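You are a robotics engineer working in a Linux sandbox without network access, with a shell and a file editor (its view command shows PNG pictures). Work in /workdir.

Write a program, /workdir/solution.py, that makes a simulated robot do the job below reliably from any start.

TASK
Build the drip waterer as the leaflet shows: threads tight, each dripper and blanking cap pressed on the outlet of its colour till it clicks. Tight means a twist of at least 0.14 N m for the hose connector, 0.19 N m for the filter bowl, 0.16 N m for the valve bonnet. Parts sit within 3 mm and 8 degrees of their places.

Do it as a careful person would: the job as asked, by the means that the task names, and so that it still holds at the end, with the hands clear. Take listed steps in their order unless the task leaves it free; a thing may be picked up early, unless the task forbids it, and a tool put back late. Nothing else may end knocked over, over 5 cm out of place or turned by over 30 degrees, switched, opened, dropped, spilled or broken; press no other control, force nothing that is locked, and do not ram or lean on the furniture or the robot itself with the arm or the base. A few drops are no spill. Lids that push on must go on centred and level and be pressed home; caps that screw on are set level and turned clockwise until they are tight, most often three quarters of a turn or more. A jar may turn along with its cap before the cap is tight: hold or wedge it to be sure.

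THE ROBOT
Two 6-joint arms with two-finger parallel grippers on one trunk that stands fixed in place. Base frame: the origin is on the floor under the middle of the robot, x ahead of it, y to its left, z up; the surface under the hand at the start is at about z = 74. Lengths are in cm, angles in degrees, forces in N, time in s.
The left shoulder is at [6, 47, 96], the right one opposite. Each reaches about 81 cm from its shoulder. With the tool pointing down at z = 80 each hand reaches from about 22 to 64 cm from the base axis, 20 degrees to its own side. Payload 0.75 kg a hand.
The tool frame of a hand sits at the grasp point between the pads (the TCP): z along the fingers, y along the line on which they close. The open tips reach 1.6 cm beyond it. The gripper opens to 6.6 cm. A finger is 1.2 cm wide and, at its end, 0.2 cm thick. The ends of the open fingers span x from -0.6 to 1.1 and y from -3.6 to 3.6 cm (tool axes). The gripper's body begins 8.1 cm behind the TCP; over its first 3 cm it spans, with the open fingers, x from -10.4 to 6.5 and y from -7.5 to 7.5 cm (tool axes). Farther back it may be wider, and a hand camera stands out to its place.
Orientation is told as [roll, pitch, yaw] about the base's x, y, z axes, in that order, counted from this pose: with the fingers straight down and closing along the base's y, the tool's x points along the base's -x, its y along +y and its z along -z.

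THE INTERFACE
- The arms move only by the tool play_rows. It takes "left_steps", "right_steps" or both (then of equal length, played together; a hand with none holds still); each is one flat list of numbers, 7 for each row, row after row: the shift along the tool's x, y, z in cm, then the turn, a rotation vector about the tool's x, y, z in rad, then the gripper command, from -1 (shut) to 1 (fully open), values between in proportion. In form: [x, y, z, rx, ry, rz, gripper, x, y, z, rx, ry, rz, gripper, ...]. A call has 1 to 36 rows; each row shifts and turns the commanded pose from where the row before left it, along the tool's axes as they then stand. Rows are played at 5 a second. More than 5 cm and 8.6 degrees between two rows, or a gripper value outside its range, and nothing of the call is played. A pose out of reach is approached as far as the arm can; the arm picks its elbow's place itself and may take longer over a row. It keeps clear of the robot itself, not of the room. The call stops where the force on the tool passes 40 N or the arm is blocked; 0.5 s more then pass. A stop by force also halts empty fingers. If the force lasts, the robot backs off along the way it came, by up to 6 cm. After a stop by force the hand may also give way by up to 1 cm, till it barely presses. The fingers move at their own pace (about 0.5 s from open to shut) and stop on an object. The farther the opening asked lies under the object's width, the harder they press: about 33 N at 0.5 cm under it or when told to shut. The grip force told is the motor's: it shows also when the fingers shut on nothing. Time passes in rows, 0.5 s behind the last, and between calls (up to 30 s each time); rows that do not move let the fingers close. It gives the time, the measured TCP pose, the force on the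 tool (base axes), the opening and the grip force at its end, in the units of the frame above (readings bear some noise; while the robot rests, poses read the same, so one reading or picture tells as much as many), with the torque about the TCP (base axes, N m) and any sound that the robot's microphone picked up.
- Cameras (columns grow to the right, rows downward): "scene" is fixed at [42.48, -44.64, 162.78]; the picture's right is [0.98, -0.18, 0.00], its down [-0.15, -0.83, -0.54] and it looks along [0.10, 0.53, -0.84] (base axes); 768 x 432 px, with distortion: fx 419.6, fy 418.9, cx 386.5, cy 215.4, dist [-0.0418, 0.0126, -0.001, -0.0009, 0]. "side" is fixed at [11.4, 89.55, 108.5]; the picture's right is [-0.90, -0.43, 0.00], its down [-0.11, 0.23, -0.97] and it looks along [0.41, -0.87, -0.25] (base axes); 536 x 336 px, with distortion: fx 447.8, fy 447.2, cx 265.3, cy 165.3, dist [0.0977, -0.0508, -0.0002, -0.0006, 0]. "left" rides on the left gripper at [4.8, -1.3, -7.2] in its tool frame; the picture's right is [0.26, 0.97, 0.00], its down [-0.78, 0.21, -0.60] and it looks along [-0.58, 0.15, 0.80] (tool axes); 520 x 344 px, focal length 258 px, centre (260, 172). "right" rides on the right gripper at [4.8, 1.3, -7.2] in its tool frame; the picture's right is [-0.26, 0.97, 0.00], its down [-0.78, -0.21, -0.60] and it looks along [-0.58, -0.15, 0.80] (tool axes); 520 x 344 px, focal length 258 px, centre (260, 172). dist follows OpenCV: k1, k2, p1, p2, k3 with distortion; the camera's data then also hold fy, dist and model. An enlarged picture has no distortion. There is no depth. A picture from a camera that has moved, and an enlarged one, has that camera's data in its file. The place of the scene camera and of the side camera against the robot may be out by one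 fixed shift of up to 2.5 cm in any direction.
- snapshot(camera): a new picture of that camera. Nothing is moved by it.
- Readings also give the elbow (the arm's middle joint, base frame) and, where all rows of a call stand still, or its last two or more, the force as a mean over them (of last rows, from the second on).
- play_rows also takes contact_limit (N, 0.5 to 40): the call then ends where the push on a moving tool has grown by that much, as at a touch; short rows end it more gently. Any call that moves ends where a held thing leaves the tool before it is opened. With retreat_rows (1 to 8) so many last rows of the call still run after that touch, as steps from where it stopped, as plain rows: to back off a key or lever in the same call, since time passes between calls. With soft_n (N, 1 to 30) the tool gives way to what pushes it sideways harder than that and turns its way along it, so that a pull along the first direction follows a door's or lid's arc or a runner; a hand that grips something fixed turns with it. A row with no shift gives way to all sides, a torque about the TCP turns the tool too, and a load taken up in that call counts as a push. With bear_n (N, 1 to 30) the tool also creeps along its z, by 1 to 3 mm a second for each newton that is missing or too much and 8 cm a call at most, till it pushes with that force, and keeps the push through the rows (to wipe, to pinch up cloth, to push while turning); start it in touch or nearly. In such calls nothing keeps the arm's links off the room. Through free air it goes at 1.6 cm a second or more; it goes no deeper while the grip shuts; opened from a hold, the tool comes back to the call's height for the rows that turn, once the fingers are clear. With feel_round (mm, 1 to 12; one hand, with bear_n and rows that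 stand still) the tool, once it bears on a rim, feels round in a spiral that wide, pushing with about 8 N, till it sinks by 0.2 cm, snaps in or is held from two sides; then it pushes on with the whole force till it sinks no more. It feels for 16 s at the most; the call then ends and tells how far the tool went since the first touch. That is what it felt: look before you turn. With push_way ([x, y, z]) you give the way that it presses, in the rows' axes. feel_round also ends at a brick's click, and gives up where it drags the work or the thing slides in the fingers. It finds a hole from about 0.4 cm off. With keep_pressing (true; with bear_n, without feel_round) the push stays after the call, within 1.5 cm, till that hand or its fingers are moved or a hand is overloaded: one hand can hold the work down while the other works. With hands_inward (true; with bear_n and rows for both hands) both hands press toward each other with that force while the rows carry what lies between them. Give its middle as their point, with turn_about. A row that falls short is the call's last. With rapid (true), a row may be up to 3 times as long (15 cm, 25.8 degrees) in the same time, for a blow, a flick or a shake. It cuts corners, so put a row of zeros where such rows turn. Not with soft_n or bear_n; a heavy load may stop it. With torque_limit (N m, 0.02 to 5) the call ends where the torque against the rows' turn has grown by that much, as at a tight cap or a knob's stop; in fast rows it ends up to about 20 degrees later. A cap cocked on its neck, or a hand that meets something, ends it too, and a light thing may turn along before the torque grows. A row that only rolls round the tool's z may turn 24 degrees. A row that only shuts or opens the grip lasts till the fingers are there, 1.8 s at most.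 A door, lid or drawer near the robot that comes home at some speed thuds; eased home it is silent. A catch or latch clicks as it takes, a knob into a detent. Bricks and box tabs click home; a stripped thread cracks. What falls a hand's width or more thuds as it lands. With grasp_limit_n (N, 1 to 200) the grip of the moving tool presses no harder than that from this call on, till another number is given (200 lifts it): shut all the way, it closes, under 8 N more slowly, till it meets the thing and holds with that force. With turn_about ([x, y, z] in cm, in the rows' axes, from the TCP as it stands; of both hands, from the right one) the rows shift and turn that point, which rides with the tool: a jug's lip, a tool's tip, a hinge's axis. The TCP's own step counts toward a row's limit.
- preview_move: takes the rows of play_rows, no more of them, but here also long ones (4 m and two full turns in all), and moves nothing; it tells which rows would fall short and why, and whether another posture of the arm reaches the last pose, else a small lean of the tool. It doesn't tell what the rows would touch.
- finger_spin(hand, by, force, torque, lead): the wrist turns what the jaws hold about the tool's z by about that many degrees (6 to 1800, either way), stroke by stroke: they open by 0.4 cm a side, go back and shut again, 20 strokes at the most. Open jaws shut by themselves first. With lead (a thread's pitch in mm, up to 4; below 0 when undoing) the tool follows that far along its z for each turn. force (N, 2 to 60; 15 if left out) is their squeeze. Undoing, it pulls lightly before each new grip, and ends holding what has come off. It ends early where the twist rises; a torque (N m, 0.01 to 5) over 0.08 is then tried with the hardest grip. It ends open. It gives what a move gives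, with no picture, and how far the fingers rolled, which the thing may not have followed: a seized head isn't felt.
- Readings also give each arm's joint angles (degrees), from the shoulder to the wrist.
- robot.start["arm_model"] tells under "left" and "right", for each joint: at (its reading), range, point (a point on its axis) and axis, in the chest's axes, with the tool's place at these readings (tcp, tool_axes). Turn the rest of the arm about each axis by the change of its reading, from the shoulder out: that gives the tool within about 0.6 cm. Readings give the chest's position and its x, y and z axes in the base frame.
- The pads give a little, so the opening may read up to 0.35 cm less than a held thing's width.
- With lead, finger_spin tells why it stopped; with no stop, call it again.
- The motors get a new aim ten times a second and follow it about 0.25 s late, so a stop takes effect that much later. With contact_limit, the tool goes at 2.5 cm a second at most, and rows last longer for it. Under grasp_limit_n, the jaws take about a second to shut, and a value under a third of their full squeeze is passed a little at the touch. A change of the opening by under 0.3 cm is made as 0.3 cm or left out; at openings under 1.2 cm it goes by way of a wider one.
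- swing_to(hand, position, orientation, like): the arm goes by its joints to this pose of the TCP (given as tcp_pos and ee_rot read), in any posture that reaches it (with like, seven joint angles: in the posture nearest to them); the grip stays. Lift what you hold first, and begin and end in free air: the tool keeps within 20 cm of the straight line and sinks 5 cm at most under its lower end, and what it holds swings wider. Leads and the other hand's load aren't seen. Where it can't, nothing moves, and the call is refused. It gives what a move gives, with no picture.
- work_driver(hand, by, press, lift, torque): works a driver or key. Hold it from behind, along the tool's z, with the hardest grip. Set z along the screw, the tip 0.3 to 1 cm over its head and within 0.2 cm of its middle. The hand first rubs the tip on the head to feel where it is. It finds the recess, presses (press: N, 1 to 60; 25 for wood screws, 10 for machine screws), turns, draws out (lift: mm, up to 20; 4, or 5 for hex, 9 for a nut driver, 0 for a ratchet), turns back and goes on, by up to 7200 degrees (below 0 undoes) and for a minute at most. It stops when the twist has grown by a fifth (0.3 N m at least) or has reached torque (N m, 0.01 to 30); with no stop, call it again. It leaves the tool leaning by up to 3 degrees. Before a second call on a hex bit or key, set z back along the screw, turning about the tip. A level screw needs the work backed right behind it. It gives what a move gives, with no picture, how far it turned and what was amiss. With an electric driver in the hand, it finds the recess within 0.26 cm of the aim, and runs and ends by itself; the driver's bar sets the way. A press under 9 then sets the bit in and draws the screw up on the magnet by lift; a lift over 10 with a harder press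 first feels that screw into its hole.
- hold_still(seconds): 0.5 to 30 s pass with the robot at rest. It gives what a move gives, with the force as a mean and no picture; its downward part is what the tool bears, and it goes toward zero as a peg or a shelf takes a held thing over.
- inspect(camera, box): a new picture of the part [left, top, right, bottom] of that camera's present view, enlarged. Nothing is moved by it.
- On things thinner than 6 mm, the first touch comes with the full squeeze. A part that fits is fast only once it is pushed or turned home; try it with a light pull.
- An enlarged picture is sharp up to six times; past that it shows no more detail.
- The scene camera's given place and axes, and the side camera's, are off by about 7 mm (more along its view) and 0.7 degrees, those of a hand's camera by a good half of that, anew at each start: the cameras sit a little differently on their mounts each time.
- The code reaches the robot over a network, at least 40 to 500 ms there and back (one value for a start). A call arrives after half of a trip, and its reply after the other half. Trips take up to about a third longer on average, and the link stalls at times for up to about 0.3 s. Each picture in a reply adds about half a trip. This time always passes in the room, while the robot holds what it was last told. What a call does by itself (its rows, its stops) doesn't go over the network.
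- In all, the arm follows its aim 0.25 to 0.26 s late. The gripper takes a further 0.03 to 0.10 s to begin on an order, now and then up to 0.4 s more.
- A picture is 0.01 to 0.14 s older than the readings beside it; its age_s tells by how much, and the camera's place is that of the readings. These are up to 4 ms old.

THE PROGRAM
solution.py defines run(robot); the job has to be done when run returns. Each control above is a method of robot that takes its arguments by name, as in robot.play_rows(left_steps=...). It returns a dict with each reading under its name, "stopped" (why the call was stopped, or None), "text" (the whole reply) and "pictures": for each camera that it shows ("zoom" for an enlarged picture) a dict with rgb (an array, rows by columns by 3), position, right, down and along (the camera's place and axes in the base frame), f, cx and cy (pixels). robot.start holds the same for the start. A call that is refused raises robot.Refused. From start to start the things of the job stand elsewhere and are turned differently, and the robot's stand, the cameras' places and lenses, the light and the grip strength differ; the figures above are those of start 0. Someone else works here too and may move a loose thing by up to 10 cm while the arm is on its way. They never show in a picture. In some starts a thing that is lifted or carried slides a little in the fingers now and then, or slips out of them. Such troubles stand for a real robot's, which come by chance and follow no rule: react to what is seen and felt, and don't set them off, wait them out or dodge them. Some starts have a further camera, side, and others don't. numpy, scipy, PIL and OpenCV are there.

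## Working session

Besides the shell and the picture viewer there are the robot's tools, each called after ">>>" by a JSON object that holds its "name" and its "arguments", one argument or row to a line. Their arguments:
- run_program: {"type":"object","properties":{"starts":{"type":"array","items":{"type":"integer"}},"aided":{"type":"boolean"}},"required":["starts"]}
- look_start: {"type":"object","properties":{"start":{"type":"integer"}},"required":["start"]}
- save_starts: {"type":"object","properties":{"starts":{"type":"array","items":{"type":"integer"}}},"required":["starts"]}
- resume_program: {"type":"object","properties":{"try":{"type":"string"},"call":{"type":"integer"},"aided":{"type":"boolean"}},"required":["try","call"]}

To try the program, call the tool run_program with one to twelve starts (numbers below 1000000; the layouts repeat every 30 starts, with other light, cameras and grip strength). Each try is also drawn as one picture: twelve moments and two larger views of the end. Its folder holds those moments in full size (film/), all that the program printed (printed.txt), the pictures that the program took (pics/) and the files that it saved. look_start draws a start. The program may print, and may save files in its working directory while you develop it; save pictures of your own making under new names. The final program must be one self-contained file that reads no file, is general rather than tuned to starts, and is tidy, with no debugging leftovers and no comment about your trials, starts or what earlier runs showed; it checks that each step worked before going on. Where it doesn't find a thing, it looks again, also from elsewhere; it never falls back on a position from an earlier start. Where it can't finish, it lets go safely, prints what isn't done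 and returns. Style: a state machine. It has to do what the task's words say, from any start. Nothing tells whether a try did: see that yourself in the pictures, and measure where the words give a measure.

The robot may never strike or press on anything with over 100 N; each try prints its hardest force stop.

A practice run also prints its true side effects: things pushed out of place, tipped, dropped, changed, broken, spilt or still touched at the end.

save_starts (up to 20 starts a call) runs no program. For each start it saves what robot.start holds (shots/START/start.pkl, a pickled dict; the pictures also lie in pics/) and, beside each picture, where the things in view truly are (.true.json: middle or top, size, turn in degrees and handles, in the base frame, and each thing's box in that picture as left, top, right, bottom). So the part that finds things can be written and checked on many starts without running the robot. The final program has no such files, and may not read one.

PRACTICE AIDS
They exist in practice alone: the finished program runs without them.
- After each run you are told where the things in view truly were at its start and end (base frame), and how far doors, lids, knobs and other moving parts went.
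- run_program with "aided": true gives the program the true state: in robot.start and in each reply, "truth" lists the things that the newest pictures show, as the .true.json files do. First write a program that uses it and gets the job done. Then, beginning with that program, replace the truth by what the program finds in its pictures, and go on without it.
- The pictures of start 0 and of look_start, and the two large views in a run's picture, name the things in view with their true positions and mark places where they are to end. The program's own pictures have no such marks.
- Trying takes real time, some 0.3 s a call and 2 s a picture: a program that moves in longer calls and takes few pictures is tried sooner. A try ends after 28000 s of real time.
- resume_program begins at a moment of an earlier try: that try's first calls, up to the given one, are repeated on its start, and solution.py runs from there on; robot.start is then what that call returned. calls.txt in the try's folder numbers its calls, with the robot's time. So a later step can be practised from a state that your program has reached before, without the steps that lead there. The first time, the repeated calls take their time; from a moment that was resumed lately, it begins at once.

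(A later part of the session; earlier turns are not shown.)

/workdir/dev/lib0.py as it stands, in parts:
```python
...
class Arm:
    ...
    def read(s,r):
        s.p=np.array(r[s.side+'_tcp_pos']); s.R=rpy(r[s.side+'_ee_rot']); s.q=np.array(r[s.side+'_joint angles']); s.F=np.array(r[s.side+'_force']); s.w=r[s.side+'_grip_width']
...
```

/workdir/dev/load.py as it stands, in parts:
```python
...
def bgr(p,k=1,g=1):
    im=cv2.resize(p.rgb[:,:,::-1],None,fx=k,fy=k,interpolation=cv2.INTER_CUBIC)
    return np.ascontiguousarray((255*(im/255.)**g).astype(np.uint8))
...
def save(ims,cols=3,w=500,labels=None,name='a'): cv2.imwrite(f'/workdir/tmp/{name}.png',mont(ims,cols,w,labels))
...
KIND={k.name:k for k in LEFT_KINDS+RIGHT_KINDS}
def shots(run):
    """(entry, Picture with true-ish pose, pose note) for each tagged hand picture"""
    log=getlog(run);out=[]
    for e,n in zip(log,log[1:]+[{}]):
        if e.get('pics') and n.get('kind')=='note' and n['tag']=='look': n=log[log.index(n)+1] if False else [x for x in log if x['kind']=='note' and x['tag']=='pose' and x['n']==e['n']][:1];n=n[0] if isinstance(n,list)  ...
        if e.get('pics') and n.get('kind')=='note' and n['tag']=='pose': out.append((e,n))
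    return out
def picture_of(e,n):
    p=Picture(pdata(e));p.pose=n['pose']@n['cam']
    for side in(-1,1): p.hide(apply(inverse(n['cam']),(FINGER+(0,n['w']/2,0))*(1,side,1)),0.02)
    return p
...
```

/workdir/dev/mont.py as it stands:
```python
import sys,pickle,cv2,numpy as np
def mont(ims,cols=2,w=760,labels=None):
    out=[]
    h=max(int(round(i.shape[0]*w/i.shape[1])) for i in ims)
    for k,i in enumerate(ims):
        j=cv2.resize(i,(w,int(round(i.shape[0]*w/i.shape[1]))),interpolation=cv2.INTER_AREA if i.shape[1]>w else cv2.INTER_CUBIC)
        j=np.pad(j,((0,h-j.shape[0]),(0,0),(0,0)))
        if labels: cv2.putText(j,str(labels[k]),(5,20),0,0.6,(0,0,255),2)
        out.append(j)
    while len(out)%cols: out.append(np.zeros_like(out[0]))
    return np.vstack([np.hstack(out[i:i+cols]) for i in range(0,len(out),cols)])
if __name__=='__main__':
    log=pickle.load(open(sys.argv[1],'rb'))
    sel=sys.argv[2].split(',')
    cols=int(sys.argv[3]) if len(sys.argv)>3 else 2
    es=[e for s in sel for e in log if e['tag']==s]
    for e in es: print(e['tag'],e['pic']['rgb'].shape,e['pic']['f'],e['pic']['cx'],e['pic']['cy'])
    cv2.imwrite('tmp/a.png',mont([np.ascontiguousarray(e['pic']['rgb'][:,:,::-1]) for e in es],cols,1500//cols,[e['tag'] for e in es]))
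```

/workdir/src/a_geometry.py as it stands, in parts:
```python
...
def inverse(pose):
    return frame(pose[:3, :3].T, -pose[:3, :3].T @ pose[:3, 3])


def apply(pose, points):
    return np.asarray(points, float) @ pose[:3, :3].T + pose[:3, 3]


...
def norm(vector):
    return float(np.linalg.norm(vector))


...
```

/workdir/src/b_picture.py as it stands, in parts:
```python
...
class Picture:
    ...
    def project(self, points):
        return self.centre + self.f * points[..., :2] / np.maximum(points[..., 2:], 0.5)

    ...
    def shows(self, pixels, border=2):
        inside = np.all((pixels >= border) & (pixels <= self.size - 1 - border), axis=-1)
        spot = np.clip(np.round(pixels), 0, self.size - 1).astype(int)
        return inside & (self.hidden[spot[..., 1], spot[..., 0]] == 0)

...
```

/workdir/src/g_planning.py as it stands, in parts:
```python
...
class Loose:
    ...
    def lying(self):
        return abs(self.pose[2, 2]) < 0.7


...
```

```bash
cd /workdir && rm -f tmp/a.png && python3 - <<'E'
exec(open('/workdir/dev/load.py').read())
S=[(e,n) for e,n in shots('027_start48') if e['tag'].startswith('fallen')]
print(len(S),[e['n'] for e,n in S])
save([bgr(picture_of(e,n)) for e,n in S[0::4]+S[1::4][3:7]],3,520,[f"{e['n']} {e['tag']}" for e,n in S[0::4]+S[1::4][3:7]])
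E
```

```text
32 [124, 128, 132, 137, 174, 178, 182, 187, 271, 275, 279, 284, 317, 320, 324, 329, 365, 369, 373, 378, 414, 418, 422, 427, 461, 465, 469, 474, 512, 516, 520, 525]
```

View /workdir/tmp/a.png

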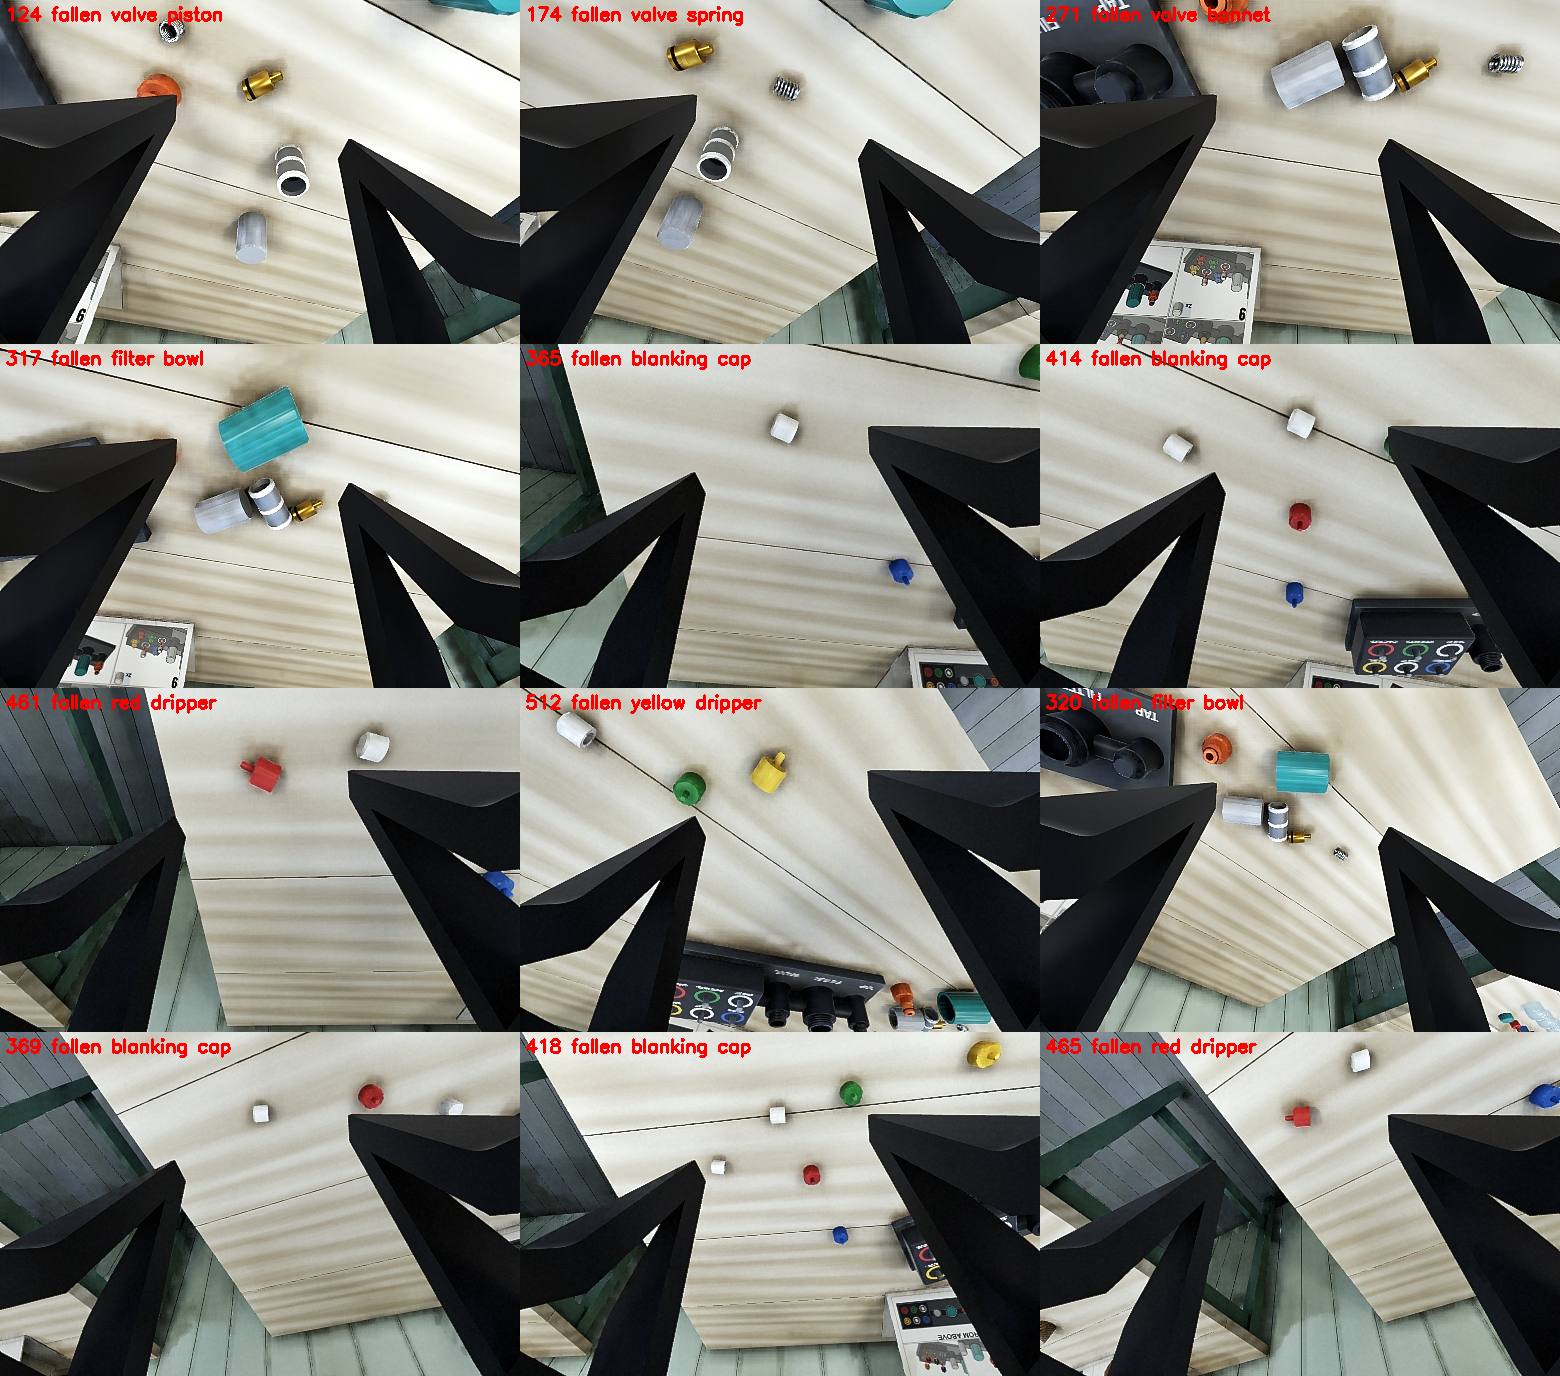

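```bash
cd /workdir && rm -f tmp/a.png && cat > tmp/lying.py <<'E'
exec(open('/workdir/dev/load.py').read())
def truth_at(log,n):
    T={}
    for e in log:
        if e['kind'] not in('note','check') and e['n']==n: return e['r'].get('truth')
def crop(p,c,half,size=190):
    c=apply(inverse(p.pose),c);u=p.project(c);h=half*p.f/c[2];k=size/(2*h)
    A=np.array([[k,0,size/2-k*u[0]],[0,k,size/2-k*u[1]]]);return cv2.warpAffine(p.rgb[:,:,::-1],A,(size,size),flags=cv2.INTER_CUBIC)
E
python3 - <<'E'
exec(open('/workdir/tmp/lying.py').read())
S=[(e,n) for e,n in shots('027_start48') if e['n']>120]
print(S[0][0]['r']['truth'][3])
ims=[];L=[]
for e,n in S:
    p=picture_of(e,n)
    for t in e['r']['truth']:
        if t['name'] in KIND and t['tilt']>45:
            c=apply(inverse(p.pose),t['centre']);k=KIND[t['name']]
            if p.shows(p.project(c)[None],8)[0] and c[2]>3 and norm(c)<(40 if k.radius>1.3 else 32) and k.name not in('valve piston','valve spring'):
                ims.append((k.name,e['n'],crop(p,t['centre'],np.hypot(k.radius,k.height/2)*1.3)))
ims.sort(key=lambda a:a[:2]);print(len(ims))
save([i[2] for i in ims[:64]],8,190,[str(i[1]) for i in ims[:64]])
E
```

```text
{'name': 'valve spring', 'centre': [49.3, 44.3, 75.0], 'size': [1.5, 1.5, 2.0], 'yaw': -58.0, 'tilt': 0, 'foot_top_z': [74.0, 76.0]}
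51
```

View /workdir/tmp/a.png

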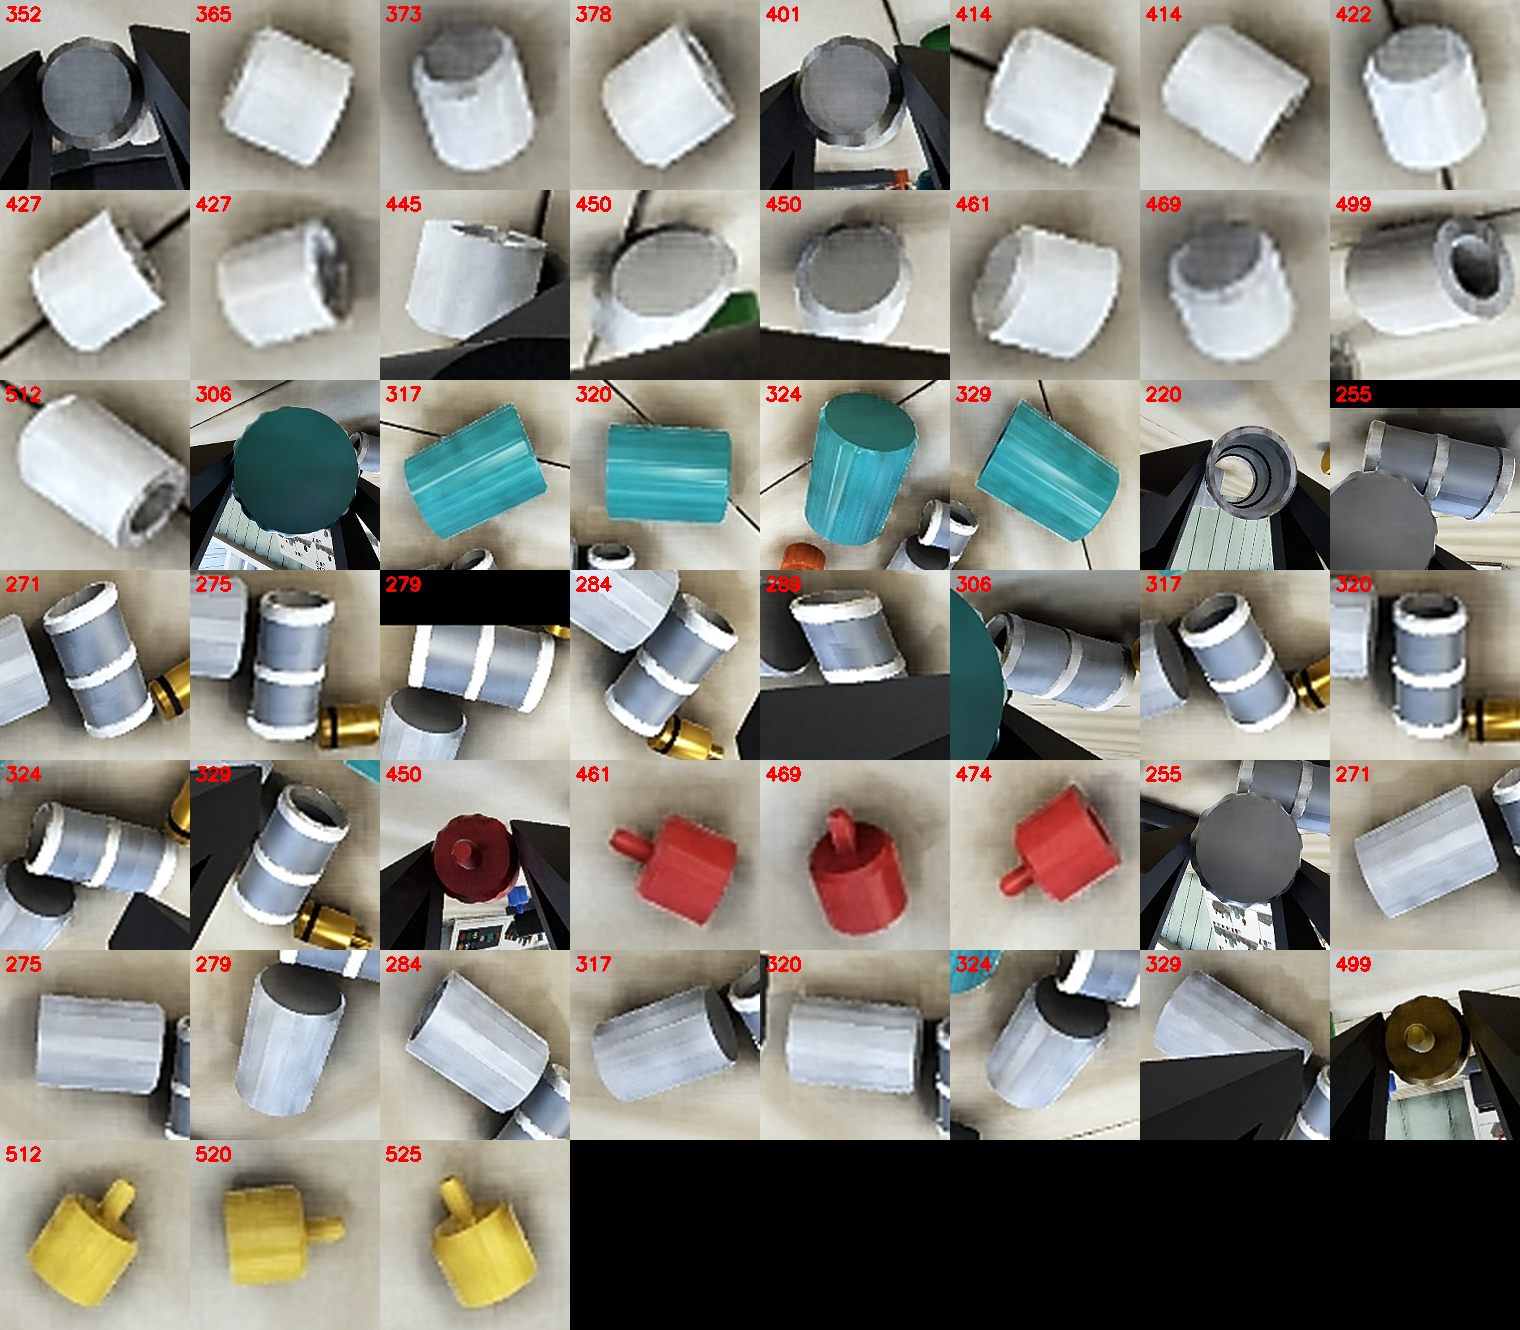

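```bash
cd /workdir && sed -n 1,60p src/c_manifold.py; cat dev/sub.py; cat tmp/ev2.py; cat dev/dataset.py; cat runs/026_start51/printed.txt | head -20
```

```text
# ---------------------------------------------------------------- the manifold
# Its frame: origin under the middle of the plate, x from the tap to the outlets, z up.

PLATE = np.array([[-17.5, -6.25, 0.25], [17.5, 6.25, 1.78]])
BLOCK = np.array([[2.4, -5.6, 0.0], [16.8, 5.6, 5.8]])
PIPE = np.array([[-15.0, -1.3, 0.0], [3.0, 1.3, 5.1]])
SEAT_Z, NECK_Z, POST_RADIUS = 5.8, 7.0, 0.4
PORTS = {"tap": (-14.8, 1.7, 1.0), "filter": (-8.0, 2.6, 1.87), "valve": (-1.2, 1.85, 1.28)}
OUTLETS = [(x, y) for y in (2.6, -2.6) for x in (5.0, 9.6, 14.2)]
RING_RADIUS, RING_WIDTH = 1.495, 0.43

# Printed words (middle x, middle y, z, letter height), and the straight strokes of their letters.
WORDS = [("TAP", -14.8, -4.686, 1.83, 0.849), ("FILTER", -8.0, -4.686, 1.83, 0.849),
         ("VALVE", -1.2, -4.686, 1.83, 0.849), ("FERN", 5.0, 0.353, 5.83, 0.587),
         ("SHUT", 9.6, 0.353, 5.83, 0.587), ("BASIL", 14.2, 0.353, 5.83, 0.584),
         ("SHUT", 5.0, -4.847, 5.83, 0.587), ("POTHOS", 9.6, -4.847, 5.83, 0.55),
         ("CACTUS", 14.2, -4.847, 5.83, 0.55)]
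STEM = (0.2, 0.1, 0.2, 0.9)
LETTERS = {
    "A": (1.050, [(0.19, 0.15, 0.40, 0.75), (0.86, 0.15, 0.65, 0.75)]),
    "B": (1.050, [STEM, (0.35, 0.08, 0.65, 0.08), (0.35, 0.92, 0.6, 0.92)]),
    "C": (1.050, [(0.165, 0.35, 0.165, 0.65)]),
    "E": (0.969, [STEM, (0.4, 0.08, 0.85, 0.08), (0.4, 0.92, 0.82, 0.92)]),
    "F": (0.888, [STEM, (0.4, 0.92, 0.77, 0.92)]),
    "H": (1.050, [STEM, (0.85, 0.1, 0.85, 0.9), (0.38, 0.51, 0.67, 0.51)]),
    "I": (0.404, [STEM]),
    "L": (0.888, [STEM, (0.4, 0.08, 0.77, 0.08)]),
    "N": (1.050, [(0.19, 0.1, 0.19, 0.55), (0.86, 0.45, 0.86, 0.9)]),
    "O": (1.131, [(0.165, 0.35, 0.165, 0.65), (0.965, 0.35, 0.965, 0.65)]),
    "P": (0.969, [STEM, (0.35, 0.92, 0.6, 0.92)]),
    "R": (1.050, [STEM, (0.35, 0.92, 0.65, 0.92)]),
    "S": (0.969, []),
    "T": (0.888, [(0.444, 0.1, 0.444, 0.75), (0.08, 0.92, 0.8, 0.92)]),
    "U": (1.050, [(0.19, 0.35, 0.19, 0.9), (0.85, 0.35, 0.85, 0.9)]),
    "V": (0.969, [(0.16, 0.85, 0.35, 0.33), (0.81, 0.85, 0.62, 0.33)]),
}
KERNED = ("TA", "LT", "VA", "LV")


def printed_lines():
    """Points, tangents and widths of the bright lines printed on the manifold."""
    points, tangents, widths = [], [], []
    for word, x, y, z, height in WORDS:
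        pen, strokes = 0.0, []
        for i, letter in enumerate(word):
            advance, shape = LETTERS[letter]
            strokes += [np.add(stroke, (pen, 0, pen, 0)) for stroke in shape]
            pen += advance - (0.108 if word[i:i + 2] in KERNED else 0)
        for stroke in strokes:
            a, b = (np.append((end - (pen / 2, 0.5)) * height + (x, y), z) for end in (stroke[:2], stroke[2:]))
            count = int(np.ceil(norm(b - a) / 0.22))
            for t in (np.arange(count) + 0.5) / count:
                points.append(a + t * (b - a))
                tangents.append(unit(b - a))
                widths.append(0.2 * height)
    for x, y in OUTLETS:
        for way in circle(28):
            points.append(way * RING_RADIUS + (x, y, 5.83))
            tangents.append(np.cross(UP, way))
            widths.append(RING_WIDTH)
def sub(f,a,b,n=1):
    s=open(f).read(); assert s.count(a)>=1,(f,a); open(f,'w').write(s.replace(a,b) if n==0 else s.replace(a,b,n))
def between(f,a,b,new):
    s=open(f).read(); i=s.index(a); j=s.index(b,i+1) if b else len(s); open(f,'w').write(s[:i]+new+s[j:])
exec(open('/workdir/dev/load.py').read())
res=pickle.load(open('tmp/ev0.pkl','rb'))+pickle.load(open('tmp/ev1.pkl','rb'))
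show=[]
for k in KIND:
    R=[r for r in res if r['kind']==k];T=[r for r in R if r['lab']=='TRUE'];q=lambda L,f,p:np.percentile([r[f] for r in L],p) if L else ''
    N=[r for r in R if r['lab']=='none'];O=[r for r in R if r['lab'] not in('none','TRUE','MISS','x')];Ms=[r for r in R if r['lab']=='MISS']
    print('%-15s'%k,'T',len(T),'miss',len(Ms),q(T,'t',[0,5,10,50]),'| none',len(N),q(N,'t',[90,99,100]),'| other',len(O),q(O,'t',[90,100]))
    if k in sys.argv[1:]: show+=sorted(T,key=lambda r:r['t'])[:4]+(Ms+[None]*2)[:2]+sorted(N+O,key=lambda r:-r['t'])[:4]
ims=[];C={}
for r in show:
    if r is None: ims.append(np.zeros((150,150,3),np.uint8));continue
    D=C.setdefault(r['run'],None) or pickle.load(open(f"data/{r['run']}.pkl",'rb'));C[r['run']]=D;d=D[r['i']];p=picture_of(d['e'],d['n']);k=KIND[r['kind']]
    im=overlay(p,k,inverse(p.pose)@r.get('G',frame(None,r['g'])),150,half=np.hypot(k.radius,k.height/2)+1.5)
    cv2.putText(im,'%s %d %.2f %.2f'%(r['lab'][-6:],r['dist'],r['s'],r['sup']),(1,10),0,.38,(0,0,255));cv2.putText(im,' '.join('%.2f'%x for x in r['F']).replace('0.','.'),(1,146),0,.38,(255,0,0));ims.append(im)
if ims: save(ims,10,150)
# labelled pictures: survey/approach pictures with the standing parts in the calibrated frame
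exec(open('/workdir/dev/load.py').read())
import os
os.makedirs('/workdir/data',exist_ok=True)
for run in sorted(os.listdir('/workdir/runs')):
    if run[:3]<sys.argv[1] or os.path.exists(f'/workdir/data/{run}.pkl') or not os.path.exists(f'/workdir/runs/{run}/log.pkl'): continue
    S=shots(run);out=[];X=None;M0=None
    lay=layout(int(run.split('start')[1]));M0=manT(lay)
    for e,n in S:
        if X is None and e['tag'].startswith('survey'): X=n['M'][:3,3]-M0[:3,3]
    if X is None: continue
    for e,n in S:
        if not e['r'].get('truth'): continue
        parts=[]
        sh=SH[n['side']][:2];m=M0[:2,3]-sh;a=heading(m+X[:2])-heading(m)
        for t in e['r']['truth']:
            if t['name'] in KIND:
                c=rot_z(a)[:2,:2]@(np.array(t['centre'][:2])-sh)+sh
                parts.append(dict(name=t['name'],c=np.append(c,t['centre'][2]),tilt=t['tilt'],foot=t['foot_top_z'][0]))
        out.append(dict(e=dict(pics=e['pics'],tag=e['tag'],n=e['n']),n=n,parts=parts,run=run,leaflet=[t for t in e['r']['truth'] if 'leaflet' in t['name']]))
    pickle.dump(out,open(f'/workdir/data/{run}.pkl','wb'));print(run,len(out),X[:2],end='; ')
302 !! take valve piston Dropped stopped in row 1 (left hand): the held thing left the tool; the commanded pose is
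363 !! take valve piston Dropped stopped in row 2 (left hand): the held thing left the tool; the commanded pose is
486 !! survey valve piston GiveUp parts can't be found
Not finished: parts can't be found. Not done: valve piston, valve spring, valve bonnet, hose connector, blue dripper, yellow dripper, green dripper, red dripper, blanking cap, blanking cap.
left: 10 {'states': 82, 'surveys': 15, 'vain surveys': 2, 'pulls': 1, 'drops': 2}
```

```bash
cd /workdir && (python3 tmp/ev1.py 0 02 1.27 & python3 tmp/ev1.py 1 02 1.27; wait) && python3 tmp/ev2.py
```

```text
259 0.9599749277917575
376 0.9992580667455145
filter screen   T 51 miss 0 [1.58 1.64 1.64 1.73] | none 25 [1.28 1.33 1.34] | other 4 [1.16 1.17]
filter bowl     T 56 miss 0 [1.72 1.74 1.76 1.8 ] | none 0  | other 0 
valve piston    T 84 miss 0 [1.62 1.68 1.69 1.75] | none 0  | other 0 
valve spring    T 100 miss 0 [1.16 1.38 1.46 1.6 ] | none 12 [1.18 1.21 1.21] | other 1 [1.14 1.14]
valve bonnet    T 81 miss 1 [1.51 1.61 1.71 1.84] | none 0  | other 2 [1.17 1.18]
hose connector  T 91 miss 0 [1.58 1.7  1.72 1.78] | none 0  | other 0 
red dripper     T 290 miss 0 [1.48 1.54 1.57 1.79] | none 0  | other 0 
green dripper   T 149 miss 0 [1.39 1.55 1.58 1.63] | none 0  | other 0 
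yellow dripper  T 143 miss 0 [1.59 1.7  1.72 1.79] | none 0  | other 0 
blue dripper    T 144 miss 0 [1.56 1.58 1.6  1.72] | none 0  | other 0 
blanking cap    T 519 miss 0 [1.49 1.61 1.66 1.74] | none 23 [1.16 1.19 1.2 ] | other 0 
```

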